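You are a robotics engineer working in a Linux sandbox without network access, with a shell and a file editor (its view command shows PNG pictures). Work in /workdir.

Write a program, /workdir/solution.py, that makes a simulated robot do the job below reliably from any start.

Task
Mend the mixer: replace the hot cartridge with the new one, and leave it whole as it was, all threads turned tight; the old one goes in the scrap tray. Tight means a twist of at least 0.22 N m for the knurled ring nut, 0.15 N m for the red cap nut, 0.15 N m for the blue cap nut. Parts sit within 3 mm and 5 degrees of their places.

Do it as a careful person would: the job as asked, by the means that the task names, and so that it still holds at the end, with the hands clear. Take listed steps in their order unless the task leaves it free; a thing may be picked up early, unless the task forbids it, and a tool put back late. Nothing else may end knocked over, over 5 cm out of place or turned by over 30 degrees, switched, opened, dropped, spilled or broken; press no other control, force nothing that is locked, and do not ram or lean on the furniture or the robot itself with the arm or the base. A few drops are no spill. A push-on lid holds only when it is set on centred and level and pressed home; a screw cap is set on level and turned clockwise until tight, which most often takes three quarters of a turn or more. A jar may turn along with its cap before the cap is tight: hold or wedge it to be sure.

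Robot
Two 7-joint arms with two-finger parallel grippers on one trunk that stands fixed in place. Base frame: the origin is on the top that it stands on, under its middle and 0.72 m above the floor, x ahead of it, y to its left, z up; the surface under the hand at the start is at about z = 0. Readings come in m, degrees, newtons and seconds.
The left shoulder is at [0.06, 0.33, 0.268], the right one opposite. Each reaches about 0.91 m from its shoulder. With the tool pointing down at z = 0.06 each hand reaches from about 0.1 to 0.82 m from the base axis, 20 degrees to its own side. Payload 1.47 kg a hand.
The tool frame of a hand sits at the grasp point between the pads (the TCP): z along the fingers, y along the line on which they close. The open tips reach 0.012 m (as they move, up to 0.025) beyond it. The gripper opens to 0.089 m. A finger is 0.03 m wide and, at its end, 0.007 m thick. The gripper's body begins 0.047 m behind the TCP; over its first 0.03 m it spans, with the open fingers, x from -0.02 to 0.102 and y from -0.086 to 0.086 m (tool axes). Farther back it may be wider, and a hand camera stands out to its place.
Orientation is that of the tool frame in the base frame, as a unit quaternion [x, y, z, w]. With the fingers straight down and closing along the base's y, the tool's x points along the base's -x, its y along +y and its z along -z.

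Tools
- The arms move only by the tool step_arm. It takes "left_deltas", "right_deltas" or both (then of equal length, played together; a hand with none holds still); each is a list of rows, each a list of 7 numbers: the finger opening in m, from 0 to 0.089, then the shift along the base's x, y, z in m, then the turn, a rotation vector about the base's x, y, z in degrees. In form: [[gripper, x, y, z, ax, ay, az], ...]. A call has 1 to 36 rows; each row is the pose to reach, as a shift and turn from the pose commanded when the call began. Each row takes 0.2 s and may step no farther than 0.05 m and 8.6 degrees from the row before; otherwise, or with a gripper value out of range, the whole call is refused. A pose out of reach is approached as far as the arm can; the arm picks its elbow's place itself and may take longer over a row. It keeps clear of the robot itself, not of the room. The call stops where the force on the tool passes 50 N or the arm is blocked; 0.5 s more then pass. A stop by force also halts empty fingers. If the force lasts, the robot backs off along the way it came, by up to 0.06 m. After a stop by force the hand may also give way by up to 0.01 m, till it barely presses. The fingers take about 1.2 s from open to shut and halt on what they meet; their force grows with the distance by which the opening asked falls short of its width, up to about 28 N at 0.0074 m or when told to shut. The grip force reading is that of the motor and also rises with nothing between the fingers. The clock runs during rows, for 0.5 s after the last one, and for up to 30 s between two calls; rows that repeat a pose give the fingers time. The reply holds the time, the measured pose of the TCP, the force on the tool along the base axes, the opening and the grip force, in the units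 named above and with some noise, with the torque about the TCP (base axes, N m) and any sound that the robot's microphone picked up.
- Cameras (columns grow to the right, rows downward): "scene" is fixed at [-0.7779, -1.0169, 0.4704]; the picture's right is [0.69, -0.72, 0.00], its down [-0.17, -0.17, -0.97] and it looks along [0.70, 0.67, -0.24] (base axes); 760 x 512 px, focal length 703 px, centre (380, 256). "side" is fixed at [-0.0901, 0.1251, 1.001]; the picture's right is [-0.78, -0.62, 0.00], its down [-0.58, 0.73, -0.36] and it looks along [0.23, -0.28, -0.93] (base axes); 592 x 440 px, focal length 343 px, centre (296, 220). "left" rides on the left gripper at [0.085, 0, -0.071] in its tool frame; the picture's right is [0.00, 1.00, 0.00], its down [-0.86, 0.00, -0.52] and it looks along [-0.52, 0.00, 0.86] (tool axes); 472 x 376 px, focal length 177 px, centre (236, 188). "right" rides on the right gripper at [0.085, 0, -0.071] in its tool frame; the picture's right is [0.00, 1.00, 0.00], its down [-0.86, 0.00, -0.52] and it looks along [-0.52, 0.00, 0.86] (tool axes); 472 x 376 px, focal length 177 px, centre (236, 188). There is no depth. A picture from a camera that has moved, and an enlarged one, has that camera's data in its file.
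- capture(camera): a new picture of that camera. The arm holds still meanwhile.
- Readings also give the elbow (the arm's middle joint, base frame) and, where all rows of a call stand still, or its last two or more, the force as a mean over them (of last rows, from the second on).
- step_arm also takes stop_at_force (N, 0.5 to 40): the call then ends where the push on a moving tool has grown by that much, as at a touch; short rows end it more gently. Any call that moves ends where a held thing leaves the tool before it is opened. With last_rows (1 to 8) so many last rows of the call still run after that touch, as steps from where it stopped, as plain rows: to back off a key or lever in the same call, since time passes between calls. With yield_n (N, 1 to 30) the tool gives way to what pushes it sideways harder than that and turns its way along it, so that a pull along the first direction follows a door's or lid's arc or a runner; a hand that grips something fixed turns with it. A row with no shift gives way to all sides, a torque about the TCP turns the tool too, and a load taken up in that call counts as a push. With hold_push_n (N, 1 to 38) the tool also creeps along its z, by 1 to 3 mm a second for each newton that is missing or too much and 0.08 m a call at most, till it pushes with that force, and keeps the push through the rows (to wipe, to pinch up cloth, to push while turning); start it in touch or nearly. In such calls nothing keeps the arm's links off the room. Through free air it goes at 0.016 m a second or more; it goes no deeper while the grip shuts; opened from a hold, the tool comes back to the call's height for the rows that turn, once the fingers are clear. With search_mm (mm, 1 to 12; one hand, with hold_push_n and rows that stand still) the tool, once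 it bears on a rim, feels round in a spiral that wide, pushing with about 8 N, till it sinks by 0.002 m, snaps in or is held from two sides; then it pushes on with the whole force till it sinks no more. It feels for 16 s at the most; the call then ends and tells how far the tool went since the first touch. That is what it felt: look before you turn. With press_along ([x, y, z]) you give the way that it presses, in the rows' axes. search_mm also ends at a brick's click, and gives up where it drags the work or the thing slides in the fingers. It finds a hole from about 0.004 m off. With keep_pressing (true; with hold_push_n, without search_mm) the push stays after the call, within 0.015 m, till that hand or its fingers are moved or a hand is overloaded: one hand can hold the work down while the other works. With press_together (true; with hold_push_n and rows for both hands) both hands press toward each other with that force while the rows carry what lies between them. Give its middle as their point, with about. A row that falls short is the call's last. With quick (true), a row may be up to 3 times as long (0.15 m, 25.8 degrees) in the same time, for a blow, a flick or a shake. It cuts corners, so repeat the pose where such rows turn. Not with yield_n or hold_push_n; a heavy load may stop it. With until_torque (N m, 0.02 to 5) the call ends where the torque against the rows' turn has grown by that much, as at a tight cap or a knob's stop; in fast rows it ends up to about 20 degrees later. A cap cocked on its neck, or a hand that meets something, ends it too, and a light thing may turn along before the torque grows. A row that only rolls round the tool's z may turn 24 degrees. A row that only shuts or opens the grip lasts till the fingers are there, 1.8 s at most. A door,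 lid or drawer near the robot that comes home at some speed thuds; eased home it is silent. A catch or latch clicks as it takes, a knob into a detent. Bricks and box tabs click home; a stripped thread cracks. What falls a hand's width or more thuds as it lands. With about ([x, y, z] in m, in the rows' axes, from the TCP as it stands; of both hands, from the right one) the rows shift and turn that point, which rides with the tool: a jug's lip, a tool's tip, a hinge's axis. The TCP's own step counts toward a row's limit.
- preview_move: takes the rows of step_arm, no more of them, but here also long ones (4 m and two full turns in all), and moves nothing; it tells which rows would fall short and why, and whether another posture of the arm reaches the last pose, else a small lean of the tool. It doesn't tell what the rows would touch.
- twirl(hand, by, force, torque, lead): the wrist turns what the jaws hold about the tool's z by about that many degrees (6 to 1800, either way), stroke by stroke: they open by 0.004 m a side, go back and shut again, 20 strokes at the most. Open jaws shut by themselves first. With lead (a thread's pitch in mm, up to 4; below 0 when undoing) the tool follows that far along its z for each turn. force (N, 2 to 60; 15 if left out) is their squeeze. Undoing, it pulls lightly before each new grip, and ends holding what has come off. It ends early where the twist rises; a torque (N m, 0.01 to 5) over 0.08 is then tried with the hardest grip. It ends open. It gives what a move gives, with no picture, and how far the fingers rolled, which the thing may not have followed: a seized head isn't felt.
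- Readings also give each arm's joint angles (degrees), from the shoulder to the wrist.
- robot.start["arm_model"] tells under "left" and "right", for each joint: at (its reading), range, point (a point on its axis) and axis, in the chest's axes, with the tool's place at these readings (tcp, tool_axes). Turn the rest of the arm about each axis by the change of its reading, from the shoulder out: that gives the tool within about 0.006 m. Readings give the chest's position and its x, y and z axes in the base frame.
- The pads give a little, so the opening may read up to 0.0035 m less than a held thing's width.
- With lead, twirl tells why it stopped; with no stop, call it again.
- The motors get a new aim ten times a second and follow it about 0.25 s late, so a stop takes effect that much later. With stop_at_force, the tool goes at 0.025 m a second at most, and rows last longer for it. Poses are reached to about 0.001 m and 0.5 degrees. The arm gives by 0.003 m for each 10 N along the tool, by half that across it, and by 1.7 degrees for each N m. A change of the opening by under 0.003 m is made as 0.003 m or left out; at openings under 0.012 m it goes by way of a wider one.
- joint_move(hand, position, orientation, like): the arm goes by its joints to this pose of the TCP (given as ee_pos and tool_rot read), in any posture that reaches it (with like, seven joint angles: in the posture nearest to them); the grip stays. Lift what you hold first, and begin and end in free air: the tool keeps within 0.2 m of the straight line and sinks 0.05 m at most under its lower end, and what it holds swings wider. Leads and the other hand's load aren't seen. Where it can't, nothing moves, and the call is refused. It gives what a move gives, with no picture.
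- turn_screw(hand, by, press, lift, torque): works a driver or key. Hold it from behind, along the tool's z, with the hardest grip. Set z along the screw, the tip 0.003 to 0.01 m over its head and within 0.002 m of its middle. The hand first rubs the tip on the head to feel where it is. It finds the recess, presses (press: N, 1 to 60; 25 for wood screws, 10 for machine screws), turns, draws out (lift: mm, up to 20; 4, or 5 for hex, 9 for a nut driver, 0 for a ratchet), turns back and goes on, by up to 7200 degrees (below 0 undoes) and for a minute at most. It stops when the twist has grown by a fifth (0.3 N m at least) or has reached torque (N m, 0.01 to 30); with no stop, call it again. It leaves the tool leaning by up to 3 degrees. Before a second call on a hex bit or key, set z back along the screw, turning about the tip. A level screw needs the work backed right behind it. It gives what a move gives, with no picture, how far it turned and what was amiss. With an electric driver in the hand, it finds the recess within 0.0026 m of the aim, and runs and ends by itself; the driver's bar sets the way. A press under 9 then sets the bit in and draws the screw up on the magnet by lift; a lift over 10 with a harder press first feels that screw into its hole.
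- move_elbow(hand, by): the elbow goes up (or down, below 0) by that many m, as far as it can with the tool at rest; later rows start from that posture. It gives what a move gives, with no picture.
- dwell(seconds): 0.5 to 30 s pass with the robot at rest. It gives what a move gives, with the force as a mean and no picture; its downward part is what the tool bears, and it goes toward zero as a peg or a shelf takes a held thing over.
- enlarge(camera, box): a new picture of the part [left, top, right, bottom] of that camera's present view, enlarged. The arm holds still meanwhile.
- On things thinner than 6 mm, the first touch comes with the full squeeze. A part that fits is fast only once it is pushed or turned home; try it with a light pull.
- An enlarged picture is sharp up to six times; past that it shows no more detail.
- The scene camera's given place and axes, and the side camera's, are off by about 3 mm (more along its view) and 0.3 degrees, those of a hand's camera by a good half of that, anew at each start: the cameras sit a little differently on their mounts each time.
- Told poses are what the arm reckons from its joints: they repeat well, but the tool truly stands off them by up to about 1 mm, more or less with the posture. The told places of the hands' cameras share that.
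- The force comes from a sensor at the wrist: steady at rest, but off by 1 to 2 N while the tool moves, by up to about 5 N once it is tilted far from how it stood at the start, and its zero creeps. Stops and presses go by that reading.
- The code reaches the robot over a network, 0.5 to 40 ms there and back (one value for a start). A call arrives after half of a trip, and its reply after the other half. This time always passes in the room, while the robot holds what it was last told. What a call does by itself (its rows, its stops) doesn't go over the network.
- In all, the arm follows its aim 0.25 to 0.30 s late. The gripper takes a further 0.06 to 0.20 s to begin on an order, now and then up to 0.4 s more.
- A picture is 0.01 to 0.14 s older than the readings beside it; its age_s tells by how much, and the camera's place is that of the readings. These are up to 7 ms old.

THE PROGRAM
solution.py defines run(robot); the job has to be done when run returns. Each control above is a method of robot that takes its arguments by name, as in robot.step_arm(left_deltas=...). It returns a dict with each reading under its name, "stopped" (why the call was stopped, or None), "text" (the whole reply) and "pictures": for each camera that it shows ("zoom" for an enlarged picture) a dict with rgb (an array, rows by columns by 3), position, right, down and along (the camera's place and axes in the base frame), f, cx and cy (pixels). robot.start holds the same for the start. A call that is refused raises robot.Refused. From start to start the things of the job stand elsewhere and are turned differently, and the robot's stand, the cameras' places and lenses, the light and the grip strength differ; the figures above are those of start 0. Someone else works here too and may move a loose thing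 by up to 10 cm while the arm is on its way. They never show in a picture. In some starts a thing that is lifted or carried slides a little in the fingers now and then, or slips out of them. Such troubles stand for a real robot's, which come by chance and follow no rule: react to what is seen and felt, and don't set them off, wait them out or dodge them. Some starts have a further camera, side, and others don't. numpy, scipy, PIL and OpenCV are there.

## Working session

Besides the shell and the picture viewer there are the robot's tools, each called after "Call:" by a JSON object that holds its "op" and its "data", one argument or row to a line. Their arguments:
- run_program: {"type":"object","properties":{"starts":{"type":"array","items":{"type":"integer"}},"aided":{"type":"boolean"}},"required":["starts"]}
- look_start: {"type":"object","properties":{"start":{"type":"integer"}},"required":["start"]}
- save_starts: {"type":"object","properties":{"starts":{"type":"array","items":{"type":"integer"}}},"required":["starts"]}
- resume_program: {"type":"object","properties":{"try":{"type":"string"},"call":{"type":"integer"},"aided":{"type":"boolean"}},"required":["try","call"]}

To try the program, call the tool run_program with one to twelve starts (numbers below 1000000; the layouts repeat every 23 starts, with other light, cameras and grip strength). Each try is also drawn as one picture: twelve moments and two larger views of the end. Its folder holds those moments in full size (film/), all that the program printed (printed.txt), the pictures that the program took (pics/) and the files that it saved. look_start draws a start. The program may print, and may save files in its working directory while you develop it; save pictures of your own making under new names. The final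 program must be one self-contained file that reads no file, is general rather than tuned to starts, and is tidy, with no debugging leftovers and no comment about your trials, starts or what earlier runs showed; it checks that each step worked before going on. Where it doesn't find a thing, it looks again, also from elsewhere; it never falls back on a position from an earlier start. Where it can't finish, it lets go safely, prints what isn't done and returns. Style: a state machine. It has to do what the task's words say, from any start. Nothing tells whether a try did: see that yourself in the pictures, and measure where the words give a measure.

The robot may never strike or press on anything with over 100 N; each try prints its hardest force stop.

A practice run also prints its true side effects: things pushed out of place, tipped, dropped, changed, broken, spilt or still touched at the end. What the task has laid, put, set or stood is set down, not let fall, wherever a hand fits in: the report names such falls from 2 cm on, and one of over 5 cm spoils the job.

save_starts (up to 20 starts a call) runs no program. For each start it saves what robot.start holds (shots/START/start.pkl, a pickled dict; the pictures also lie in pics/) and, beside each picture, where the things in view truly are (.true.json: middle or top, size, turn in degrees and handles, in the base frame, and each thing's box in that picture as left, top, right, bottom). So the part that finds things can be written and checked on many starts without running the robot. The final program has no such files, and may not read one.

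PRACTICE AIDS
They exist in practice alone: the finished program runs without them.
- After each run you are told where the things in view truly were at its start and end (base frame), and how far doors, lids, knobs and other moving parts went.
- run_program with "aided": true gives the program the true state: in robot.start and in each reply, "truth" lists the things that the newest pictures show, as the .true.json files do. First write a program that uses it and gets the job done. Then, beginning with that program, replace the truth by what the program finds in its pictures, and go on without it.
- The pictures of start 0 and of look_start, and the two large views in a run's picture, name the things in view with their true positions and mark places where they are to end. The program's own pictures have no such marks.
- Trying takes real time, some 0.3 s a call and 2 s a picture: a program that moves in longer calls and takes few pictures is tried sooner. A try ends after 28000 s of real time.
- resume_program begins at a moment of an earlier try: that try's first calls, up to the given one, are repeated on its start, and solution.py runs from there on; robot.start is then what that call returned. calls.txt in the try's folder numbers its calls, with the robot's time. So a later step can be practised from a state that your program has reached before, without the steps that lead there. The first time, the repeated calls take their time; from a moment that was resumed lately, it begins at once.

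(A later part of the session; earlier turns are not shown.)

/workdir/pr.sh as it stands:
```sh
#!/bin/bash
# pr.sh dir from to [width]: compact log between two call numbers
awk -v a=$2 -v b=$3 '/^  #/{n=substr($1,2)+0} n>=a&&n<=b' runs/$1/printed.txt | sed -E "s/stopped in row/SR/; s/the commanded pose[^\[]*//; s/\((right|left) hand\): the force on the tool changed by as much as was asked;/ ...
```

Call:
{"op": "run_program", "data": {
  "starts": [2,0,7,3],
  "aided": true
}}

```text
start 2: the program ran to its end; ended at 815 s after 388 calls; force stops 0; side effects: none; picture: runs/024_start2/film.png
truly, at the start (base frame, m): new cartridge middle [0.223, 0.264, 0.039], turned -115.0 degrees; chrome shroud middle [0.065, 0.225, 0.062], turned -90.0 degrees; tap lever middle [0.043, 0.225, 0.089], turned -90.0 degrees; chrome shroud middle [0.065, 0.075, 0.062], turned -90.0 degrees; tap lever middle [0.043, 0.075, 0.089], turned -90.0 degrees; red cap nut middle [0.065, 0.225, 0.106], turned -90.0 degrees; blue cap nut middle [0.065, 0.075, 0.106], turned -90.0 degrees; scrap top [0.235, -0.15, 0.004], turned -90.0 degrees; leaflet middle [0.38, 0.167, 0.133], turned -88.0 degrees; scrap tray middle [0.235, -0.15, 0.015], turned -90.0 degrees
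truly, at the end (base frame, m): new cartridge middle [0.065, 0.225, 0.069], turned -162.0 degrees; chrome shroud middle [0.536, 0.247, 0.018], turned 74.0 degrees; tap lever middle [0.375, -0.228, 0.009], turned -169.0 degrees; chrome shroud middle [0.065, 0.075, 0.062], turned -90.0 degrees; tap lever middle [0.043, 0.075, 0.089], turned -90.0 degrees; knurled ring nut middle [0.065, 0.225, 0.058], turned 42.0 degrees; red cap nut middle [0.202, -0.31, 0.008], turned 163.0 degrees; blue cap nut middle [0.065, 0.075, 0.106], turned -90.0 degrees; hot cartridge middle [0.247, -0.163, 0.014], turned -136.0 degrees; scrap top [0.235, -0.15, 0.004], turned -90.0 degrees; leaflet middle [0.38, 0.167, 0.133], turned -88.0 degrees
334, 0.3109] F=[0.1, 0.6, 0.2] Mz=0.03 o=0.06 g=0.1 q=[-156, 25, -6, 70, 2, 85, 83]   
PICK_UP: neither hand gets at the shroud
@ recover shroud call 378 t=798.5 cpu=32
  #379 step_1 l t=800.2 p=[-0.4987, 0.5338, 0.312] F=[0.7, 0.8, -0.5] Mz=0.0 o=0.0888 g=0.0 q=[-158, 25, -2, 70, 1, 85, 21]   
@ pick_up shroud call 379 t=800.2 cpu=32
PICK_UP: neither hand gets at the shroud
@ recover shroud call 379 t=800.2 cpu=32
  #380 step_1 l t=801.4 p=[-0.4986, 0.5341, 0.312] F=[0.7, 0.8, -0.6] Mz=0.0 o=0.0888 g=0.1 q=[-158, 25, -2, 70, 1, 85, 21]   
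@ pick_up shroud call 380 t=801.4 cpu=32
PICK_UP: neither hand gets at the shroud
@ recover shroud call 380 t=801.4 cpu=32
  #381 step_1 l t=802.5 p=[-0.4986, 0.5341, 0.312] F=[0.7, 0.8, -0.5] Mz=-0.01 o=0.0888 g=0.1 q=[-158, 25, -2, 70, 1, 85, 21]   
@ pick_up shroud call 381 t=802.5 cpu=32
PICK_UP: neither hand gets at the shroud
@ recover shroud call 381 t=802.5 cpu=33
  #382 step_1 l t=803.6 p=[-0.4986, 0.5341, 0.312] F=[0.7, 0.8, -0.6] Mz=0.0 o=0.0888 g=0.1 q=[-158, 25, -2, 70, 1, 85, 21]   
@ pick_up shroud call 382 t=803.6 cpu=33
PICK_UP: neither hand gets at the shroud
@ recover shroud call 382 t=803.6 cpu=33
  #383 step_1 l t=804.8 p=[-0.4986, 0.5341, 0.312] F=[0.6, 0.8, -0.5] Mz=-0.01 o=0.0888 g=0.0 q=[-158, 25, -2, 70, 1, 85, 21]   
@ pick_up shroud call 383 t=804.8 cpu=33
PICK_UP: neither hand gets at the shroud
@ recover shroud call 383 t=804.8 cpu=33
  #384 step_1 l t=805.9 p=[-0.4986, 0.5341, 0.312] F=[0.7, 0.8, -0.5] Mz=0.0 o=0.0888 g=0.1 q=[-158, 25, -2, 70, 1, 85, 21]   
@ pick_up shroud call 384 t=805.9 cpu=33
PICK_UP: neither hand gets at the shroud
@ recover shroud call 384 t=805.9 cpu=34
  #385 step_1 l t=807.0 p=[-0.4986, 0.5341, 0.312] F=[0.7, 0.9, -0.5] Mz=0.0 o=0.0888 g=0.1 q=[-158, 25, -2, 70, 1, 85, 21]   
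@ pick_up shroud call 385 t=807.0 cpu=34
PICK_UP: neither hand gets at the shroud
@ recover shroud call 385 t=807.0 cpu=34
  #386 step_1 l t=808.1 p=[-0.4986, 0.5341, 0.312] F=[0.7, 0.8, -0.6] Mz=-0.01 o=0.0888 g=0.0 q=[-158, 25, -2, 70, 1, 85, 21]   
@ withdraw shroud call 386 t=808.1 cpu=34
  #387 joint l t=811.3 p=[0.0583, 0.6751, 0.4019] F=[0.9, 0.9, -0.6] Mz=-0.03 o=0.0888 g=0.1 q=[-86, -13, -3, 100, -1, 105, 16]   
  #388 joint l t=814.5 p=[0.25, 0.3298, 0.4003] F=[0.8, 0.8, -0.4] Mz=-0.02 o=0.0888 g=0.0 q=[0, -52, 0, 128, 0, 104, 0]   
Not done: fit the shroud, which is on the bench.
Not done: fit the lever, which is on the bench.
Not done: fit the red cap nut, which is on the bench.

start 0: the program ran to its end; ended at 845 s after 405 calls; force stops 0; side effects: none; picture: runs/024_start0/film.png
truly, at the start (base frame, m): new cartridge middle [0.063, 0.123, 0.039], turned 151.0 degrees; chrome shroud middle [0.065, -0.075, 0.062], turned -90.0 degrees; tap lever middle [0.043, -0.075, 0.089], turned -90.0 degrees; chrome shroud middle [0.065, -0.225, 0.062], turned -90.0 degrees; tap lever middle [0.043, -0.225, 0.089], turned -90.0 degrees; red cap nut middle [0.065, -0.075, 0.106], turned -90.0 degrees; blue cap nut middle [0.065, -0.225, 0.106], turned -90.0 degrees; scrap top [0.235, -0.45, 0.004], turned -90.0 degrees; leaflet middle [0.388, -0.09, 0.133], turned -96.0 degrees; scrap tray middle [0.235, -0.45, 0.015], turned -90.0 degrees
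truly, at the end (base frame, m): new cartridge middle [0.065, -0.075, 0.069], turned 75.0 degrees; chrome shroud middle [0.065, -0.076, 0.062], turned -173.0 degrees; tap lever middle [0.042, -0.075, 0.089], turned -90.0 degrees; chrome shroud middle [0.065, -0.225, 0.062], turned -90.0 degrees; tap lever middle [0.043, -0.225, 0.089], turned -90.0 degrees; red cap nut middle [0.065, -0.075, 0.106], turned -66.0 degrees; blue cap nut middle [0.065, -0.225, 0.106], turned -90.0 degrees; hot cartridge middle [0.236, -0.453, 0.014], turned -164.0 degrees; scrap top [0.235, -0.45, 0.004], turned -90.0 degrees
7, -0.0757, 0.126] F=[-0.1, -2.6, -0.3] Mz=-0.01 o=0.0229 g=28.1 q=[52, -4, 37, 139, 4, 44, 82]   
   twist -0.012
  #389 step_14 l t=813.6 p=[0.0647, -0.0762, 0.1257] F=[-0.8, -4.0, -0.4] Mz=0.02 o=0.0229 g=27.6 q=[56, -4, 33, 139, 3, 44, -19] {'until_': 0.15}  
  #390 step_16 l t=818.5 p=[0.0653, -0.0758, 0.1263] F=[0.6, -1.9, -0.3] Mz=-0.02 o=0.0232 g=27.7 q=[50, -4, 39, 139, 4, 44, 81]   
   twist -0.02
  #391 step_14 l t=822.7 p=[0.0649, -0.076, 0.1259] F=[0.4, -0.5, -0.4] Mz=-0.03 o=0.0229 g=27.8 q=[55, -4, 34, 139, 3, 44, -18] {'until_': 0.15}  
  #392 step_16 l t=827.7 p=[0.0652, -0.0756, 0.1251] F=[0.4, -0.3, -0.4] Mz=0.01 o=0.0235 g=27.2 q=[49, -4, 40, 139, 4, 44, 81]   
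   twist 0.01
  #393 step_14 l t=830.2 p=[0.0652, -0.0758, 0.1249] F=[0.2, -0.4, -0.5] Mz=-0.02 o=0.0232 g=27.7 q=[52, -4, 37, 139, 4, 44, 18] {'until_': 0.15} stopped in row 10 (left hand): the torque grew by the amount asked; the commanded pose is now the measured one 
  #394 step_11 l t=834.1 p=[0.0653, -0.0756, 0.1246] F=[0.1, -1.1, -0.3] Mz=-0.01 o=0.0241 g=27.7 q=[48, -4, 41, 139, 4, 44, 81]   
   twist -0.01
  #395 step_2 l t=835.1 p=[0.0652, -0.0756, 0.1246] F=[0.3, 0.0, -0.4] Mz=0.02 o=0.0241 g=28.0 q=[48, -4, 41, 139, 4, 44, 78]   
   twist 0.02
  #396 step_2 l t=836.0 p=[0.0652, -0.0757, 0.1246] F=[0.3, -0.9, -0.5] Mz=0.14 o=0.0241 g=27.8 q=[48, -4, 41, 139, 4, 44, 74]   
   twist 0.14
  #397 step_2 l t=837.0 p=[0.0652, -0.0757, 0.1246] F=[0.4, 0.6, 0.7] Mz=0.21 o=0.0241 g=28.3 q=[49, -4, 40, 139, 4, 44, 72]   
   twist 0.21
  #398 step_2 l t=838.0 p=[0.0653, -0.0757, 0.1246] F=[0.6, -0.5, -0.5] Mz=0.28 o=0.0241 g=27.7 q=[49, -4, 40, 139, 4, 44, 69]   
   twist 0.28
  #399 step_1 l t=839.1 p=[0.0652, -0.0756, 0.1244] F=[0.4, -0.4, -0.5] Mz=0.01 o=0.0328 g=0.1 q=[49, -4, 40, 139, 4, 44, 68]   
  #400 step_2 l t=840.1 p=[0.0648, -0.0755, 0.1531] F=[0.6, -0.3, -0.5] Mz=0.0 o=0.0328 g=0.2 q=[49, -8, 40, 137, 7, 49, 66]   
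   T fitted red cap nut [0.065, -0.075, 0.106] yaw -66.0 tilt 0 off(mm) [-0.1  0.6  0. ] tool [-0.3 -0.6 -0. ] dyaw -156
@ withdraw  call 402 t=840.1 cpu=22
  #403 step_2 l t=841.2 p=[0.065, -0.0754, 0.168] F=[0.6, -0.5, -0.4] Mz=0.01 o=0.0328 g=0.1 q=[49, -10, 39, 136, 8, 52, 65]   
  #404 joint l t=843.4 p=[0.2892, 0.0975, 0.3011] F=[0.6, -0.3, -0.5] Mz=0.01 o=0.0328 g=0.0 q=[25, -31, 19, 132, 4, 78, 33]   
  #405 joint l t=844.8 p=[0.2495, 0.3296, 0.3999] F=[0.6, -0.3, -0.7] Mz=-0.01 o=0.0328 g=0.1 q=[0, -52, 0, 128, 0, 104, 0]   
The mixer is mended.

start 7: the program ran to its end; ended at 966 s after 481 calls; force stops 0; side effects: none; picture: runs/024_start7/film.png
truly, at the start (base frame, m): new cartridge middle [0.315, 0.448, 0.039], turned -102.0 degrees; chrome shroud middle [0.065, 0.225, 0.062], turned -90.0 degrees; tap lever middle [0.043, 0.225, 0.089], turned -90.0 degrees; chrome shroud middle [0.065, 0.075, 0.062], turned -90.0 degrees; tap lever middle [0.043, 0.075, 0.089], turned -90.0 degrees; red cap nut middle [0.065, 0.225, 0.106], turned -90.0 degrees; blue cap nut middle [0.065, 0.075, 0.106], turned -90.0 degrees; scrap top [0.235, -0.15, 0.004], turned -90.0 degrees; leaflet middle [0.409, 0.19, 0.133], turned -94.0 degrees; scrap tray middle [0.235, -0.15, 0.015], turned -90.0 degrees
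truly, at the end (base frame, m): new cartridge middle [0.065, 0.225, 0.069], turned -145.0 degrees; chrome shroud middle [0.065, 0.226, 0.062], turned -52.0 degrees; tap lever middle [0.044, 0.229, 0.089], turned -101.0 degrees; chrome shroud middle [0.065, 0.075, 0.062], turned -90.0 degrees; tap lever middle [0.043, 0.075, 0.089], turned -90.0 degrees; red cap nut middle [0.065, 0.225, 0.106], turned 78.0 degrees; blue cap nut middle [0.065, 0.075, 0.106], turned -90.0 degrees; hot cartridge middle [0.238, -0.153, 0.014], turned -135.0 degrees; scrap top [0.235, -0.15, 0.004], turned -90.0 degrees; scrap tray middle [0.235, -0.15, 0.015], turned -90.0 degrees
 0.2153, 0.1289] F=[1.5, -1.0, 1.2] Mz=-0.07 o=0.0225 g=26.8 q=[89, 11, 1, 131, 15, 15, 156] {'until_': 0.15}  
  #465 step_11 r t=932.1 p=[0.0748, 0.2216, 0.129] F=[-0.4, -1.8, 2.4] Mz=-0.03 o=0.0235 g=27.1 q=[68, 20, 14, 112, 26, 47, 83]   
   twist -0.048
  #466 step_9 r t=934.5 p=[0.0672, 0.2152, 0.1288] F=[2.0, -0.8, 1.3] Mz=-0.07 o=0.0235 g=27.1 q=[87, 11, 3, 131, 16, 15, 156] {'until_': 0.15}  
  #467 step_11 r t=938.3 p=[0.0741, 0.2219, 0.1284] F=[-0.7, -1.7, 0.2] Mz=0.03 o=0.0235 g=26.9 q=[70, 20, 12, 112, 27, 47, 83]   
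   twist 0.013
  #468 step_9 r t=940.6 p=[0.0668, 0.216, 0.1282] F=[1.8, -1.0, 0.7] Mz=-0.07 o=0.0235 g=26.8 q=[89, 11, 1, 131, 15, 15, 156] {'until_': 0.15}  
  #469 step_11 r t=944.5 p=[0.0741, 0.222, 0.1291] F=[-1.8, -1.2, 0.8] Mz=0.04 o=0.0227 g=27.1 q=[68, 20, 14, 112, 26, 47, 83]   
   twist 0.024
  #470 step_9 r t=946.9 p=[0.067, 0.2162, 0.1289] F=[1.0, 2.2, 0.6] Mz=-0.05 o=0.0227 g=27.3 q=[87, 11, 3, 131, 15, 15, 156] {'until_': 0.15}  
  #471 step_11 r t=950.9 p=[0.0741, 0.2221, 0.129] F=[-1.3, -1.6, 0.5] Mz=-0.03 o=0.0235 g=27.4 q=[69, 20, 14, 112, 26, 47, 83]   
   twist -0.048
  #472 step_9 r t=953.4 p=[0.0667, 0.2166, 0.1286] F=[-0.6, 0.8, 0.6] Mz=-0.18 o=0.0227 g=27.0 q=[87, 11, 2, 131, 16, 15, 155] {'until_': 0.15} stopped in row 9 (right hand): the torque grew by the amount asked; the commanded pose is now the measured one 
  #473 step_11 r t=957.9 p=[0.0751, 0.2213, 0.1291] F=[-0.1, -0.8, 0.8] Mz=-0.06 o=0.0232 g=27.4 q=[67, 20, 15, 112, 26, 46, 83]   
   twist -0.068
  #474 step_2 r t=958.8 p=[0.0756, 0.2208, 0.1292] F=[0.3, -3.1, 1.6] Mz=0.13 o=0.0232 g=27.6 q=[67, 19, 15, 114, 26, 45, 86]   
   twist 0.1
  #475 step_2 r t=959.8 p=[0.0756, 0.22, 0.1292] F=[2.2, 1.1, 0.3] Mz=0.17 o=0.0232 g=26.8 q=[68, 18, 15, 115, 27, 43, 89]   
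   twist 0.192
  #476 step_1 r t=960.7 p=[0.0753, 0.2203, 0.1291] F=[0.1, 0.4, 0.2] Mz=-0.01 o=0.0328 g=0.0 q=[68, 18, 15, 115, 27, 43, 89]   
  #477 step_2 r t=961.7 p=[0.075, 0.2209, 0.1571] F=[0.1, 0.3, 0.2] Mz=-0.02 o=0.0328 g=0.1 q=[68, 16, 15, 114, 26, 46, 91]   
   T fitted red cap nut [0.065, 0.225, 0.106] yaw 78.0 tilt 0 off(mm) [-0.6 -0.1  0. ] tool [-0.4  0.4  0.2] dyaw -12
@ withdraw  call 479 t=961.7 cpu=32
  #480 joint r t=963.5 p=[0.3253, -0.0318, 0.3222] F=[0.4, 0.4, 0.5] Mz=-0.02 o=0.0328 g=0.1 q=[33, -18, 8, 121, 14, 75, 45]   
  #481 joint r t=965.9 p=[0.2503, -0.3292, 0.4] F=[0.9, 0.4, 0.4] Mz=-0.03 o=0.0328 g=0.0 q=[0, -52, 0, 128, 0, 104, 0]   
The mixer is mended.

start 3: the program ran to its end; ended at 950 s after 483 calls; force stops 0; side effects: none; picture: runs/024_start3/film.png
truly, at the start (base frame, m): new cartridge middle [0.245, 0.274, 0.039], turned 83.0 degrees; chrome shroud middle [0.065, 0.225, 0.062], turned -90.0 degrees; tap lever middle [0.043, 0.225, 0.089], turned -90.0 degrees; chrome shroud middle [0.065, 0.075, 0.062], turned -90.0 degrees; tap lever middle [0.043, 0.075, 0.089], turned -90.0 degrees; red cap nut middle [0.065, 0.225, 0.106], turned -90.0 degrees; blue cap nut middle [0.065, 0.075, 0.106], turned -90.0 degrees; scrap top [0.235, -0.15, 0.004], turned -90.0 degrees; leaflet middle [0.391, 0.244, 0.133], turned -92.0 degrees; scrap tray middle [0.235, -0.15, 0.015], turned -90.0 degrees
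truly, at the end (base frame, m): new cartridge middle [0.065, 0.225, 0.069], turned 45.0 degrees; chrome shroud middle [0.065, 0.226, 0.062], turned -87.0 degrees; tap lever middle [0.044, 0.229, 0.089], turned -101.0 degrees; chrome shroud middle [0.065, 0.075, 0.062], turned -90.0 degrees; tap lever middle [0.043, 0.075, 0.089], turned -90.0 degrees; red cap nut middle [0.065, 0.225, 0.106], turned 70.0 degrees; blue cap nut middle [0.065, 0.075, 0.106], turned -90.0 degrees; hot cartridge middle [0.237, -0.152, 0.014], turned -135.0 degrees; scrap top [0.235, -0.15, 0.004], turned -90.0 degrees; scrap tray middle [0.235, -0.15, 0.015], turned -90.0 degrees
.2218, 0.1293] F=[-1.6, -3.3, 1.4] Mz=-0.09 o=0.024 g=27.9 q=[64, 20, 19, 112, 24, 46, 85]   
   twist -0.123
  #467 step_9 r t=932.9 p=[0.073, 0.2192, 0.1296] F=[-0.8, -0.9, 0.3] Mz=-0.12 o=0.0227 g=27.8 q=[65, 17, 19, 118, 27, 39, 95] {'until_': 0.15} stopped in row 3 (right hand): the torque grew by the amount asked; the commanded pose is now the measured one 
  #468 step_5 r t=935.5 p=[0.0741, 0.2214, 0.1286] F=[-1.2, -2.3, 0.9] Mz=-0.05 o=0.0237 g=28.3 q=[63, 20, 20, 112, 24, 46, 85]   
   twist -0.077
  #469 step_2 r t=936.5 p=[0.0746, 0.2201, 0.1289] F=[0.8, -3.7, 1.2] Mz=0.02 o=0.023 g=28.1 q=[63, 19, 20, 114, 25, 43, 87]   
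   twist -0.015
  #470 step_2 r t=937.5 p=[0.0743, 0.2197, 0.1291] F=[1.1, -3.3, 1.6] Mz=0.14 o=0.023 g=27.9 q=[64, 19, 19, 115, 25, 42, 90]   
   twist 0.112
  #471 step_2 r t=938.4 p=[0.0738, 0.2195, 0.1292] F=[0.4, -2.3, 1.1] Mz=0.15 o=0.023 g=27.4 q=[64, 18, 19, 116, 26, 41, 92]   
   twist 0.13
  #472 step_2 r t=939.4 p=[0.0729, 0.2193, 0.1292] F=[1.0, -2.1, 0.4] Mz=0.17 o=0.0227 g=27.6 q=[65, 17, 19, 118, 26, 39, 95]   
   twist 0.157
  #473 step_2 r t=940.3 p=[0.0726, 0.2188, 0.1292] F=[0.1, -0.6, 0.4] Mz=0.14 o=0.0227 g=27.9 q=[65, 16, 19, 119, 27, 37, 97]   
   twist 0.136
  #474 step_2 r t=941.3 p=[0.073, 0.2179, 0.1293] F=[0.6, -2.9, 0.8] Mz=0.09 o=0.0227 g=27.7 q=[66, 16, 18, 120, 28, 35, 100]   
   twist 0.069
  #475 step_2 r t=942.2 p=[0.0728, 0.2174, 0.1295] F=[0.8, -3.2, 0.7] Mz=0.13 o=0.0227 g=28.0 q=[66, 15, 18, 121, 28, 33, 103]   
   twist 0.108
  #476 step_2 r t=943.2 p=[0.072, 0.217, 0.1295] F=[0.7, -4.7, 2.9] Mz=0.16 o=0.0227 g=27.9 q=[67, 14, 18, 122, 28, 32, 106]   
   twist 0.129
  #477 step_2 r t=944.1 p=[0.0715, 0.217, 0.1295] F=[1.2, -3.2, 2.2] Mz=0.25 o=0.0227 g=27.5 q=[68, 14, 18, 123, 28, 30, 109]   
   twist 0.236
  #478 step_1 r t=945.1 p=[0.0706, 0.2175, 0.1284] F=[-0.6, -0.5, -0.3] Mz=-0.04 o=0.0326 g=0.1 q=[68, 14, 18, 124, 28, 29, 109]   
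  #479 step_2 r t=946.0 p=[0.0713, 0.2176, 0.1569] F=[-0.7, -0.4, 0.3] Mz=-0.04 o=0.0326 g=0.1 q=[68, 11, 17, 122, 27, 34, 111]   
   T fitted red cap nut [0.065, 0.225, 0.106] yaw 70.0 tilt 0 off(mm) [ 0.8  0.2 -0. ] tool [ 0.4 -0.8 -0.2] dyaw -20
@ withdraw  call 481 t=946.0 cpu=24
  #482 joint r t=948.1 p=[0.3268, -0.0252, 0.3143] F=[-0.6, -0.2, 0.3] Mz=-0.02 o=0.0326 g=0.1 q=[33, -21, 9, 125, 14, 69, 55]   
  #483 joint r t=950.0 p=[0.2492, -0.33, 0.4003] F=[-0.2, -0.3, -0.3] Mz=0.01 o=0.0326 g=0.0 q=[0, -52, 0, 128, 0, 104, 0]   
The mixer is mended.
```

```bash
cd /workdir; cat top.log | head -12; cat sim.log | cut -c1-230
```

```text
top - 19:52:50 up  2:54,  0 users,  load average: 1.27, 0.64, 0.29
Tasks: 98 total, 2 running, 96 sleep, 0 d-sleep, 0 stopped, 0 zombie
%Cpu(s):  0.0 us,  2.4 sy, 48.8 ni, 48.8 id,  0.0 wa,  0.0 hi,  0.0 si,  0.0 st 
MiB Mem :   3984.7 total,   3388.5 free,    581.4 used,    234.0 buff/cache     
MiB Swap:      0.0 total,      0.0 free,      0.0 used.   3403.3 avail Mem 

  PID USER      PR  NI    VIRT    RES    SHR S  %CPU  %MEM     TIME+ COMMAND
 3983 agent     39  19  405632  98688  44192 R  99.0   2.4   1:50.76 python3.13
    1 root      10 -10   69836  16656   9960 S   0.0   0.4   0:33.49 process_a+
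    2 root      20   0       0      0      0 S   0.0   0.0   0:00.00 kthreadd
    3 root      20   0       0      0      0 S   0.0   0.0   0:00.00 pool_work+
    4 root       0 -20       0      0      0 I   0.0   0.0   0:00.00 kworker/R+
== 0 new cartridge>l(0.34,0.21) red cap nut>l(0.42,0.25) lever>l(0.34,0.31) shroud>l(0.50,0.21) ring nut>l(0.26,0.37) old cartridge>l(0.25,-0.49)lean60The mixer is mended.
   time 28 moves 65
== 1 new cartridge>l(0.34,0.21) red cap nut>l(0.34,0.31) lever>l(0.44,0.25) shroud>l(0.32,0.41) ring nut>l(0.44,0.35) old cartridge>l(0.25,-0.49)lean60The mixer is mended.
   time 54 moves 78
== 5 new cartridge>l(0.34,0.15) red cap nut>l(0.36,0.25) lever>l(0.32,0.33) shroud>l(0.46,0.17) ring nut>l(0.26,0.41) old cartridge>l(0.25,-0.49)lean60The mixer is mended.
   time 29 moves 70
== 15 new cartridge>l(0.36,0.25) red cap nut>l(0.34,0.35) lever>l(0.44,0.29) shroud>l(0.30,0.43) ring nut>l(0.26,0.31) old cartridge>l(0.25,-0.49)lean60The mixer is mended.
   time 45 moves 80
== 3 new cartridge>r(0.40,-0.07) red cap nut>r(0.40,-0.17) lever>r(0.50,-0.09) shroud>r(0.24,-0.31) ring nut>r(0.38,-0.27) old cartridge>r(0.26,-0.18)lean60The mixer is mended.
   time 35 moves 66
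== 4 new cartridge>r(0.34,0.41) red cap nut>r(0.38,-0.19) lever>r(0.28,-0.31) shroud>r(0.48,-0.21) ring nut>r(0.38,-0.29) old cartridge>r(0.26,-0.18)lean60The mixer is mended.
   time 36 moves 64
== 6 new cartridge>r(0.38,-0.07) red cap nut>r(0.42,-0.15) lever>r(0.48,-0.07) shroud>r(0.38,-0.23) ring nut>r(0.24,-0.31) old cartridge>r(0.26,-0.18)lean60The mixer is mended.
   time 34 moves 71
== 7 new cartridge>r(0.40,-0.11) red cap nut>r(0.40,-0.21) lever>r(0.48,-0.15) shroud>r(0.28,-0.31) ring nut>r(0.40,-0.31) old cartridge>r(0.26,-0.18)lean60The mixer is mended.
   time 40 moves 68
== 8 red cap nut>r(0.38,-0.03) lever>r(0.38,-0.13) shroud>r(0.48,-0.03) ring nut>r(0.38,-0.23) old cartridge>r(0.26,-0.18)lean60The mixer is mended.
   time 22 moves 51
== 9PICK_UP: neither hand gets at the new cartridge
PICK_UP: neither hand gets at the new cartridge
PICK_UP: neither hand gets at the new cartridge
PICK_UP: neither hand gets at the new cartridge
PICK_UP: neither hand gets at the new cartridge
PICK_UP: neither hand gets at the new cartridge
PICK_UP: neither hand gets at the new cartridge
PICK_UP: neither hand gets at the new cartridge
PICK_UP: neither hand gets at the new cartridge
Not done: stand ready the new cartridge, which is on the bench.
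Not done: take off the red cap nut, which is screwed on the valve.
Not done: take off the lever, which is on the valve.
Not done: take off the shroud, which is on the valve.
Not done: take off the ring nut, which is screwed on the valve.
Not done: scrap the old cartridge, which is on the valve.
Not done: fit the new cartridge, which is on the bench.
Not done: fit the ring nut, which is screwed on the valve.
Not done: fit the shroud, which is on the valve.
Not done: fit the lever, which is on the valve.
Not done: fit the red cap nut, which is screwed on the valve.
   time 8 moves 13
== 10Traceback (most recent call last):
  File "/workdir/sim.py", line 37, in <module>
    m=R.m=Mender(R);t=time.time();print('==',k,end='');m.run()
                                                       ~~~~~^^
  File "src/g_mender.py", line 52, in run
    state = getattr(self, state.name.lower())()
  File "src/g_mender.py", line 88, in survey
    self.mixer, self.tray, leaflet, clutter = self.eyes.survey()
                                              ~~~~~~~~~~~~~~~~^^
  File "eyes_true.py", line 30, in survey
    L=T['leaflet'];yaw=L['yaw']+90;Y=T['scrap tray']
      ~^^^^^^^^^^^
KeyError: 'leaflet'
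```

```bash
cd /workdir && for s in 2 0 7 3; do echo == $s; grep -vE '^  #|twist|^@ (lift_off|unscrew|recover|set_down|pick_up)|Not done|neither' runs/024_start$s/printed.txt | grep -vE 'sees.*off \[ ?-?[01]\.[0-9]? +-?[01]\.[0-9]? +-?0' | sed 's/off(mm) \[[^]]*\]//; s/np.float64//g; s/ +/ /g' | cut -c1-130; done
```

```text
== 2
@ survey new cartridge call 0 t=0.0 cpu=0
   T held new cartridge [0.398, -0.13, 0.089] yaw -165.0 tilt 0  tool [-1.3  0.4 -0.3] dyaw -0
   axis [0.0639 0.2247 0.098 ] Reach(tilt=24, low=(280.0), high=(340.0))
   T held red cap nut [0.202, -0.31, 0.057] yaw 163.0 tilt 0  tool [ 2.6 -0.   0.1] dyaw 13
   sees red cap nut [0.202, -0.31, 0.008] 163.0 0 off [ 2. -0.  0.]
   T held lever [0.373, -0.228, 0.057] yaw -168.0 tilt 0  tool [ 0.5 -0.5 -0.1] dyaw -3
   T held shroud [0.501, -0.132, 0.068] yaw -165.0 tilt 0  tool [ 0.4 -1.6  0.3] dyaw 180
   axis [0.064  0.2246 0.045 ] Reach(tilt=18, low=(280.0), high=(330.0))
   T held ring nut [0.3, -0.31, 0.062] yaw 25.0 tilt 0  tool [ 1.1 -0.   0.4] dyaw -65
@ scrap old cartridge call 239 t=538.2 cpu=21
   T held old cartridge [0.222, -0.074, 0.179] yaw -115.0 tilt 16  tool [ 2.7 -0.4 11.2] dyaw 178
   T held old cartridge [0.247, -0.162, 0.076] yaw -96.0 tilt 58  tool [ 3.8 -0.3 11.1] dyaw 148
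   sees old cartridge [0.247, -0.163, 0.014] -136.0 90 off [-43.8  43.7   1.3]
@ fit new cartridge call 264 t=562.2 cpu=22
   T held new cartridge [0.065, 0.225, 0.116] yaw -162.0 tilt 0  tool [ 0.2 -1.  -0. ] dyaw 108
   T fitted new cartridge [0.065, 0.226, 0.069] yaw -162.0 tilt 1  tool [-0.5 -1.7  0.2] dyaw 108
@ fit ring nut call 297 t=599.9 cpu=23
   T held ring nut [0.065, 0.225, 0.139] yaw 40.0 tilt 0  tool [-0.2 -0.9  0.3] dyaw -50
@ tighten ring nut call 304 t=613.2 cpu=24
   T fitted ring nut [0.065, 0.225, 0.058] yaw 42.0 tilt 0  tool [ 0.6 -0.9 -0.2] dyaw -48
@ fit shroud call 367 t=775.3 cpu=25
FIT: the shroud slipped from the fingers
@ search shroud call 370 t=782.1 cpu=26
@ withdraw shroud call 386 t=808.1 cpu=34
== 0
@ survey new cartridge call 0 t=0.0 cpu=0
   T held new cartridge [0.34, 0.21, 0.089] yaw -134.0 tilt 0  tool [ 0.7 -0.2 -0.2] dyaw 1
   axis [ 0.0651 -0.0756  0.098 ] Reach(tilt=0, low=(255.0), high=(355.0))
   T held red cap nut [0.418, 0.249, 0.057] yaw 7.0 tilt 0  tool [-1.5 -0.5  0.8] dyaw -158
   T held lever [0.339, 0.288, 0.059] yaw 0.0 tilt 0  tool [-0.2 -0.5 -0.2] dyaw 0
   T held shroud [0.34, 0.409, 0.068] yaw 15.0 tilt 0  tool [-0.9 -0.7  0. ] dyaw -180
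   axis [ 0.065  -0.0755  0.045 ] Reach(tilt=12, low=(240.0), high=(330.0))
   T held ring nut [0.499, 0.21, 0.063] yaw -147.0 tilt 0  tool [-0.7 -0.3 -0.3] dyaw 3
@ scrap old cartridge call 195 t=441.1 cpu=14
   T held old cartridge [0.255, -0.338, 0.122] yaw 41.0 tilt 20  tool [ 0.4 -0.2  0.7] dyaw 177
   T held old cartridge [0.237, -0.457, 0.082] yaw -131.0 tilt 59  tool [-0.2 -0.3  0.5] dyaw 145
   sees old cartridge [0.236, -0.453, 0.014] -164.0 90 off [-20.2  73.6   1.3]
@ fit new cartridge call 223 t=474.1 cpu=15
   T held new cartridge [0.065, -0.075, 0.115] yaw 77.0 tilt 0  tool [-0.8 -0.5  0.7] dyaw -13
   T fitted new cartridge [0.065, -0.075, 0.069] yaw 76.0 tilt 0  tool [-0.4 -0.3 -0. ] dyaw -14
@ fit ring nut call 258 t=516.3 cpu=17
   T held ring nut [0.065, -0.079, 0.139] yaw 86.0 tilt 0  tool [ 2.6  0.4 -0.6] dyaw -4
@ tighten ring nut call 265 t=529.0 cpu=19
   T fitted ring nut [0.065, -0.075, 0.058] yaw -88.0 tilt 0  tool [-0.3 -0.4  0.1] dyaw -178
@ fit shroud call 313 t=666.8 cpu=19
   T held shroud [0.064, -0.075, 0.143] yaw -173.0 tilt 0  tool [-0.6 -0.6  0.4] dyaw 97
   T fitted shroud [0.065, -0.076, 0.062] yaw -173.0 tilt 0  tool [0.5 0.1 0. ] dyaw 97
@ fit lever call 337 t=695.2 cpu=20
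   T held lever [0.041, -0.075, 0.136] yaw -89.0 tilt 0  tool [-1.5 -0.9 -1. ] dyaw 1
   T fitted lever [0.042, -0.075, 0.089] yaw -90.0 tilt 0  tool [-1.1 -0.6 -0. ] dyaw 0
@ fit red cap nut call 361 t=720.1 cpu=21
   T held red cap nut [0.065, -0.077, 0.134] yaw -75.0 tilt 0  tool [ 0.8 -0.1 -0.5] dyaw -165
@ tighten red cap nut call 371 t=738.0 cpu=22
   T fitted red cap nut [0.065, -0.075, 0.106] yaw -66.0 tilt 0  tool [-0.3 -0.6 -0. ] dyaw -156
@ withdraw  call 402 t=840.1 cpu=22
The mixer is mended.
== 7
@ survey new cartridge call 0 t=0.0 cpu=0
   T held new cartridge [0.399, -0.108, 0.089] yaw -150.0 tilt 0  tool [ 0.6  0.4 -0.6] dyaw -0
   axis [0.0656 0.2251 0.098 ] Reach(tilt=24, low=(280.0), high=(340.0))
   T held red cap nut [0.399, -0.211, 0.058] yaw 13.0 tilt 0  tool [ 2.   0.1 -0.7] dyaw 13
   T held lever [0.474, -0.129, 0.059] yaw -165.0 tilt 0  tool [-0.3  0.7  0.3] dyaw -0
   T held shroud [0.279, -0.31, 0.068] yaw -30.0 tilt 0  tool [-1.1 -0.4  0.4] dyaw 180
   axis [0.0655 0.2253 0.045 ] Reach(tilt=18, low=(280.0), high=(330.0))
   T held ring nut [0.4, -0.309, 0.064] yaw -68.0 tilt 0  tool [ 0.1  0.6 -0.6] dyaw -68
@ scrap old cartridge call 243 t=531.4 cpu=23
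   T held old cartridge [0.221, -0.07, 0.191] yaw -117.0 tilt 18  tool [-0.3  0.3  0.4] dyaw 177
   T held old cartridge [0.239, -0.155, 0.081] yaw -99.0 tilt 59  tool [-0.7  0.4  0.5] dyaw 145
   sees old cartridge [0.238, -0.153, 0.014] -135.0 90 off [-53.2  53.2   1.3]
@ fit new cartridge call 270 t=555.8 cpu=24
   T held new cartridge [0.065, 0.226, 0.115] yaw -145.0 tilt 0  tool [ 0.3 -0.2  1.2] dyaw 125
   T fitted new cartridge [0.065, 0.225, 0.069] yaw -145.0 tilt 0  tool [-0.   0.6  0. ] dyaw 125
@ fit ring nut call 303 t=593.7 cpu=25
   T held ring nut [0.065, 0.227, 0.139] yaw 19.0 tilt 0  tool [-2.   0.5  1.2] dyaw -71
@ tighten ring nut call 311 t=607.8 cpu=26
   T fitted ring nut [0.065, 0.225, 0.058] yaw 17.0 tilt 0  tool [-0.2  0.5  0.1] dyaw -73
@ fit shroud call 372 t=762.3 cpu=27
   T held shroud [0.065, 0.224, 0.144] yaw -52.0 tilt 0  tool [ 1.1  0.9 -1. ] dyaw -142
   T fitted shroud [0.065, 0.226, 0.062] yaw -52.0 tilt 0  tool [-0.8  0.1  0.3] dyaw -142
@ fit lever call 398 t=793.8 cpu=28
   T held lever [0.044, 0.224, 0.135] yaw -92.0 tilt 0  tool [ 1.1  0.8 -0.3] dyaw -2
   T fitted lever [0.044, 0.229, 0.089] yaw -101.0 tilt 0  tool [ 0.2  0.3 -0.1] dyaw -11
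@ fit red cap nut call 426 t=826.5 cpu=31
   T held red cap nut [0.064, 0.227, 0.134] yaw 66.0 tilt 0  tool [-1.6  0.2  0.9] dyaw -24
@ tighten red cap nut call 436 t=839.9 cpu=32
   T fitted red cap nut [0.065, 0.225, 0.106] yaw 78.0 tilt 0  tool [-0.4  0.4  0.2] dyaw -12
@ withdraw  call 479 t=961.7 cpu=32
The mixer is mended.
== 3
@ survey new cartridge call 0 t=0.0 cpu=0
   T held new cartridge [0.4, -0.07, 0.089] yaw 44.0 tilt 0  tool [-0.1  0.2  0.4] dyaw -1
   axis [0.0642 0.2248 0.098 ] Reach(tilt=24, low=(280.0), high=(340.0))
   T held red cap nut [0.399, -0.17, 0.059] yaw 7.0 tilt 0  tool [ 0.5 -0.1 -1.3] dyaw 7
   T held lever [0.491, -0.071, 0.058] yaw -154.0 tilt 0  tool [ 1.  -0.8  0.5] dyaw -4
   T held shroud [0.239, -0.31, 0.068] yaw -30.0 tilt 0  tool [-0.6  0.  -0.4] dyaw -180
   axis [0.0641 0.2248 0.045 ] Reach(tilt=18, low=(280.0), high=(330.0))
   T held ring nut [0.38, -0.271, 0.063] yaw -39.0 tilt 0  tool [ 0.7 -0.2 -0.8] dyaw -69
@ scrap old cartridge call 242 t=516.9 cpu=18
   T held old cartridge [0.222, -0.071, 0.191] yaw -117.0 tilt 17  tool [-0.1 -0.5 -0.3] dyaw 177
   T held old cartridge [0.24, -0.155, 0.082] yaw -100.0 tilt 59  tool [0.3 0.1 0.2] dyaw 145
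   sees old cartridge [0.237, -0.152, 0.014] -135.0 90 off [-54.2  54.2   1.3]
@ fit new cartridge call 268 t=540.3 cpu=19
   T held new cartridge [0.064, 0.226, 0.116] yaw 45.0 tilt 0  tool [-1.  -0.7  0. ] dyaw -45
   T fitted new cartridge [0.065, 0.226, 0.069] yaw 45.0 tilt 1  tool [-0.4 -1.4  0.2] dyaw -45
@ fit ring nut call 300 t=574.7 cpu=20
   T held ring nut [0.065, 0.226, 0.14] yaw 25.0 tilt 0  tool [-1.8 -1.2  0.1] dyaw -65
@ tighten ring nut call 308 t=588.0 cpu=21
   T fitted ring nut [0.065, 0.225, 0.058] yaw 18.0 tilt 0  tool [ 0.6 -0.7 -0.2] dyaw -72
@ fit shroud call 370 t=744.1 cpu=21
   T held shroud [0.065, 0.225, 0.144] yaw -87.0 tilt 0  tool [ 0.5 -1.4 -0.1] dyaw -177
   T fitted shroud [0.065, 0.226, 0.062] yaw -86.0 tilt 0  tool [-0.6 -1.4  0.2] dyaw -176
@ fit lever call 396 t=776.0 cpu=23
   T held lever [0.044, 0.224, 0.135] yaw -90.0 tilt 0  tool [ 1.9 -0.5 -0.2] dyaw -0
   T fitted lever [0.044, 0.229, 0.089] yaw -101.0 tilt 0  tool [ 1.1 -0.8 -0.4] dyaw -11
@ fit red cap nut call 422 t=806.0 cpu=24
   T held red cap nut [0.065, 0.226, 0.133] yaw 61.0 tilt 4  tool [-0.7 -1.3  1.5] dyaw -29
@ tighten red cap nut call 429 t=815.0 cpu=24
   T fitted red cap nut [0.065, 0.225, 0.106] yaw 70.0 tilt 0  tool [ 0.4 -0.8 -0.2] dyaw -20
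@ withdraw  call 481 t=946.0 cpu=24
The mixer is mended.
```

```bash
cd /workdir && ./pr.sh 024_start2 366 374 260; echo; ./pr.sh 024_start2 230 239 130;  echo; ./pr.sh 024_start3 270 288 130; echo; ./pr.sh 024_start3 397 411 130
```

```text
 #366 step_1 r t=773.5 p=[0.5036, -0.1377, 0.0372] F=[0.6, 0.0, 0.3] Mz=0.05 o=0.046 g=27.4 
 #367 step_6 r t=775.3 p=[0.5088, -0.153, 0.0857] F=[0.4, 0.2, -0.6] Mz=0.04 o=0.046 g=27.1 
@ fit shroud call 367 t=775.3 cpu=25
 #368 joint r t=778.3 p=[0.5243, -0.2314, 0.2971] F=[0.8, 0.4, -0.2] Mz=0.05 o=0.046 g=27.0 
 #369 joint r t=779.8 p=[0.4359, -0.0736, 0.3439] F=[0.3, 0.7, 0.2] Mz=0.04 o=0.0188 g=1.2 stopped (right hand): the held thing left the tool; ['heard: thud']
FIT: the shroud slipped from the fingers
@ recover shroud call 369 t=779.8 cpu=26
 #370 step_1 r t=782.1 p=[0.4355, -0.0752, 0.3433] F=[0.6, 0.2, 0.0] Mz=0.05 o=0.06 g=0.1 
@ search shroud call 370 t=782.1 cpu=26
 #371 joint r t=783.3 p=[0.3752, -0.0135, 0.279] F=[0.3, 0.2, 0.2] Mz=0.03 o=0.06 g=0.1 
@ pick_up shroud call 372 t=783.3 cpu=26
 #373 joint r t=789.0 p=[0.4892, -0.2356, 0.742] F=[1.3, 0.9, 0.9] Mz=-0.14 o=0.06 g=0.0 
 #374 joint r t=790.6 p=[0.3438, -0.0673, 0.9706] F=[1.1, 0.5, 1.0] Mz=-0.13 o=0.06 g=0.1 

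 #232 step_1 r t=525.4 p=[0.3429, -0.2368, 0.1422] F=[-0.2, -0.2, 0.0] Mz=0.02 o=0.0208 g=0.1 
 #233 joint r t=527.5 p=[0.0678, 0.2187, 0.1536] F=[0.2, -0.3, -0.2] Mz=0.04 o=0.0208 g=0.0 
 #234 step_12 r t=530.5 p=[0.0683, 0.2183, 0.107] F=[-0.2, -0.1, -0.3] Mz=0.02 o=0.0208 g=0.1 {'stop_a': 5} 
 #235 step_4 r t=532.5 p=[0.0683, 0.2183, 0.1069] F=[-0.1, 0.1, -0.2] Mz=0.05 o=0.0076 g=28.5 
 #236 step_3 r t=533.7 p=[0.0681, 0.2178, 0.1072] F=[-0.1, 3.3, -7.8] Mz=0.01 o=0.0076 g=28.1 
 #237 step_3 r t=534.9 p=[0.068, 0.219, 0.1181] F=[-1.0, 0.1, 0.8] Mz=0.07 o=0.0076 g=18.6 
 #238 step_2 r t=535.9 p=[0.068, 0.219, 0.1181] F=[-0.7, 0.4, -0.1] Mz=0.03 o=0.0076 g=28.0 
 #239 step_5 r t=538.2 p=[0.0686, 0.2184, 0.1531] F=[-0.2, -0.1, -0.9] Mz=0.02 o=0.0076 g=27.8 
@ scrap old cartridge call 239 t=538.2 cpu=21

 #270 joint r t=543.9 p=[0.0682, 0.2185, 0.1534] F=[-0.1, -0.3, -1.1] Mz=-0.01 o=0.0077 g=27.9 
 T held new cartridge [0.064, 0.226, 0.116] yaw 45.0 tilt 0 off(mm) [0. 1.2 0.3] tool [-1. -0.7 0. ] dyaw -45
 #273 step_13 r t=546.1 p=[0.0689, 0.2186, 0.1287] F=[-0.2, 0.9, -3.0] Mz=-0.01 o=0.0077 g=28.6 {'stop_a': 4} SR 8 F 
 #274 step_7 r t=547.2 p=[0.0689, 0.2189, 0.1287] F=[-0.3, -0.2, -0.2] Mz=0.0 o=0.0077 g=27.9 {'stop_a': 4} SR 3 F 
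 #275 step_3 r t=548.4 p=[0.0689, 0.2191, 0.1287] F=[-0.5, -3.8, 6.6] Mz=0.01 o=0.0077 g=27.4 
 #276 step_3 r t=549.5 p=[0.0686, 0.2188, 0.1268] F=[-0.9, -2.5, 8.0] Mz=0.0 o=0.0077 g=27.6 
 #277 step_3 r t=550.7 p=[0.0688, 0.2187, 0.1233] F=[-0.3, -1.5, 8.4] Mz=0.0 o=0.0077 g=27.6 
 #278 step_3 r t=551.8 p=[0.0684, 0.2189, 0.1216] F=[-0.6, -3.2, 12.0] Mz=-0.01 o=0.0077 g=27.8 
 #279 step_3 r t=553.0 p=[0.0684, 0.2185, 0.1172] F=[-0.8, -1.4, 10.9] Mz=-0.03 o=0.0077 g=27.7 
 #280 step_3 r t=554.1 p=[0.0685, 0.2183, 0.1143] F=[-0.8, -1.5, 11.2] Mz=-0.02 o=0.0077 g=28.0 
 #281 step_3 r t=555.3 p=[0.0683, 0.2186, 0.1099] F=[-0.8, -1.0, 10.9] Mz=-0.03 o=0.0077 g=27.5 
 #282 step_3 r t=556.5 p=[0.0685, 0.2184, 0.1063] F=[-0.2, -1.9, 12.4] Mz=0.01 o=0.0077 g=28.2 
 #283 step_3 r t=557.6 p=[0.0686, 0.2184, 0.1063] F=[-0.6, -5.5, 18.4] Mz=0.01 o=0.0077 g=28.6 
 #284 step_2 r t=558.6 p=[0.0686, 0.2182, 0.1062] F=[-0.1, -1.2, 0.0] Mz=-0.02 o=0.0077 g=27.8 
 #285 step_1 r t=559.5 p=[0.0686, 0.2182, 0.1062] F=[-0.4, -0.4, -0.1] Mz=-0.02 o=0.0166 g=0.0 
 #286 step_2 r t=560.5 p=[0.0687, 0.2184, 0.1536] F=[-0.3, -0.2, -0.3] Mz=0.0 o=0.0166 g=0.0 
 T fitted new cartridge [0.065, 0.226, 0.069] yaw 45.0 tilt 1 off(mm) [0.9 1.2 0. ] tool [-0.4 -1.4 0.2] dyaw -45
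@ pick_up ring nut call 288 t=560.5 cpu=20

 #397 joint r t=778.0 p=[0.3896, -0.1658, 0.1153] F=[-0.8, -0.2, -0.6] Mz=-0.06 o=0.0272 g=27.9 
 #398 joint r t=780.4 p=[0.0641, 0.1517, 0.2223] F=[-1.0, 0.0, -0.8] Mz=-0.05 o=0.0272 g=27.7 
 #399 joint r t=782.5 p=[0.0717, 0.2198, 0.158] F=[-0.5, -0.5, -0.8] Mz=-0.04 o=0.0272 g=28.0 
 T held lever [0.044, 0.224, 0.135] yaw -90.0 tilt 0 off(mm) [ 1.8 -0.6 -0.5] tool [ 1.9 -0.5 -0.2] dyaw -0
 #402 step_13 r t=785.2 p=[0.0714, 0.2203, 0.1262] F=[-1.5, 0.3, -0.7] Mz=-0.04 o=0.0272 g=28.2 {'stop_a': 4} SR 10 F 
 #403 step_5 r t=787.1 p=[0.072, 0.2201, 0.1116] F=[-1.2, -0.6, 1.2] Mz=-0.02 o=0.0259 g=27.8 {'stop_a': 4} SR 5 F 
 #404 step_1 r t=788.2 p=[0.072, 0.2201, 0.1115] F=[-1.1, 0.1, 0.8] Mz=-0.04 o=0.0259 g=27.7 {'stop_a': 4} SR 1 F 
 #405 step_3 r t=789.3 p=[0.0719, 0.22, 0.1114] F=[-1.1, -2.0, 6.9] Mz=-0.04 o=0.0259 g=28.5 
 #406 step_2 r t=790.3 p=[0.0718, 0.2198, 0.1114] F=[-1.2, -0.5, 0.9] Mz=-0.04 o=0.0259 g=28.5 
 #407 step_1 r t=791.2 p=[0.0718, 0.2198, 0.1113] F=[-1.0, -0.2, 0.3] Mz=-0.03 o=0.0371 g=0.0 
 #408 step_2 r t=792.2 p=[0.0718, 0.2195, 0.1573] F=[-0.6, -0.4, 0.3] Mz=-0.03 o=0.0371 g=0.0 
 T fitted lever [0.044, 0.229, 0.089] yaw -101.0 tilt 0 off(mm) [1.4 0. 0. ] tool [ 1.1 -0.8 -0.4] dyaw -11
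@ pick_up red cap nut call 410 t=792.2 cpu=23
 #411 joint r t=794.7 p=[0.2744, 0.0169, 0.1321] F=[-0.4, -0.7, 0.5] Mz=-0.01 o=0.0371 g=0.0 
```

```bash
cd /workdir && for s in 2 0 7 3; do echo == $s; awk '/^@ tighten/{print "";printf "%s: ",$3} /until_/{match($0,/Mz=[-0-9.]+/); printf "[%s%s] ", substr($0,RSTART+3,RLENGTH-3), ($0~/torque grew/?" STOP":"")} /twist/{printf "%s ",$2} /T fitted (ring|red)/{printf "\n"}' runs/024_start$s/printed.txt; done
```

```text
== 2

ring: 0.019 [0.03] 0.035 [0.08] 0.028 [0.07] 0.019 [0.03] 0.034 [0.06] 0.058 [0.08] 0.023 [0.05] 0.005 [0.07] 0.011 [0.06] 0.037 [0.08] 0.04 [0.05] 0.019 [0.08] 0.026 [0.09] -0.009 [0.07] 0.005 [0.03] -0.019 [0.12] 0.038 [0.04] 0.053 [0.02] -0.012 [0.05] 0.046 [0.06] 0.02 [0.09] 0.002 [-0.25 STOP] -0.057 0.323 
== 0

ring: 0.007 [-0.01] 0.01 [0.0] 0.009 [-0.02] -0.011 [-0.03] -0.011 [-0.05] 0.016 [0.04] 0.001 [-0.04] -0.01 [0.02] 0.03 [-0.03] -0.04 [0.01] 0.03 [0.0] -0.03 [0.02] -0.014 [-0.03] -0.01 [-0.2 STOP] -0.061 0.148 0.055 0.17 0.367 

red: -0.02 [-0.02] 0.0 [-0.02] 0.02 [-0.02] 0.02 [-0.02] -0.0 [0.01] 0.02 [-0.02] 0.02 [0.01] 0.01 [-0.02] -0.012 [0.02] -0.02 [-0.03] 0.01 [-0.02 STOP] -0.01 0.02 0.14 0.21 0.28 
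== 7

ring: 0.01 [0.01] 0.014 [-0.05] -0.034 [-0.04] -0.06 [-0.01] -0.027 [-0.01] -0.041 [-0.02] 0.002 [-0.06] -0.038 [-0.04] -0.036 [-0.06] -0.057 [0.02] -0.015 [-0.01] -0.056 [-0.03] 0.01 [-0.06] -0.029 [-0.02] -0.058 [-0.02] -0.091 [-0.06] -0.082 [-0.05] -0.082 [-0.04] -0.037 [0.01] -0.017 [-0.08] -0.03 [-0.01] -0.026 [-0.27 STOP] 0.089 0.43 

red: -0.031 [-0.06] 0.002 [-0.04] -0.058 [-0.05] -0.009 [-0.04] -0.015 [-0.05] -0.06 [-0.08] -0.017 [-0.09] 0.004 [-0.06] -0.022 [-0.07] 0.019 [-0.03] 0.008 [-0.06] -0.012 [-0.04] -0.004 [0.0] -0.014 [-0.07] -0.048 [-0.07] 0.013 [-0.07] 0.024 [-0.05] -0.048 [-0.18 STOP] -0.068 0.1 0.192 
== 3

ring: -0.046 [0.0] -0.027 [0.01] -0.023 [-0.03] -0.024 [-0.03] -0.033 [-0.05] -0.033 [-0.02] -0.037 [-0.03] -0.024 [-0.03] -0.045 [-0.04] -0.053 [-0.07] -0.068 [-0.06] -0.085 [-0.05] -0.022 [-0.05] -0.02 [-0.05] -0.033 [-0.05] -0.036 [-0.03] -0.009 [0.04] -0.008 [-0.04] -0.026 [-0.04] -0.027 [0.04] -0.028 [-0.02] -0.076 [-0.36 STOP] 0.089 0.448 

red: -0.037 [-0.04] -0.061 [0.0] -0.076 [-0.04] 0.011 [0.01] -0.057 [0.0] -0.07 [0.0] -0.034 [-0.01] -0.052 [-0.01] -0.057 [-0.02] -0.01 [0.01] -0.051 [-0.02] -0.075 [-0.04] 0.012 [0.0] -0.068 [0.01] -0.073 [0.0] 0.0 [-0.03] 0.009 [-0.02] -0.047 [0.04] -0.123 [-0.12 STOP] -0.077 -0.015 0.112 0.13 0.157 0.136 0.069 0.108 0.129 0.236 
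```

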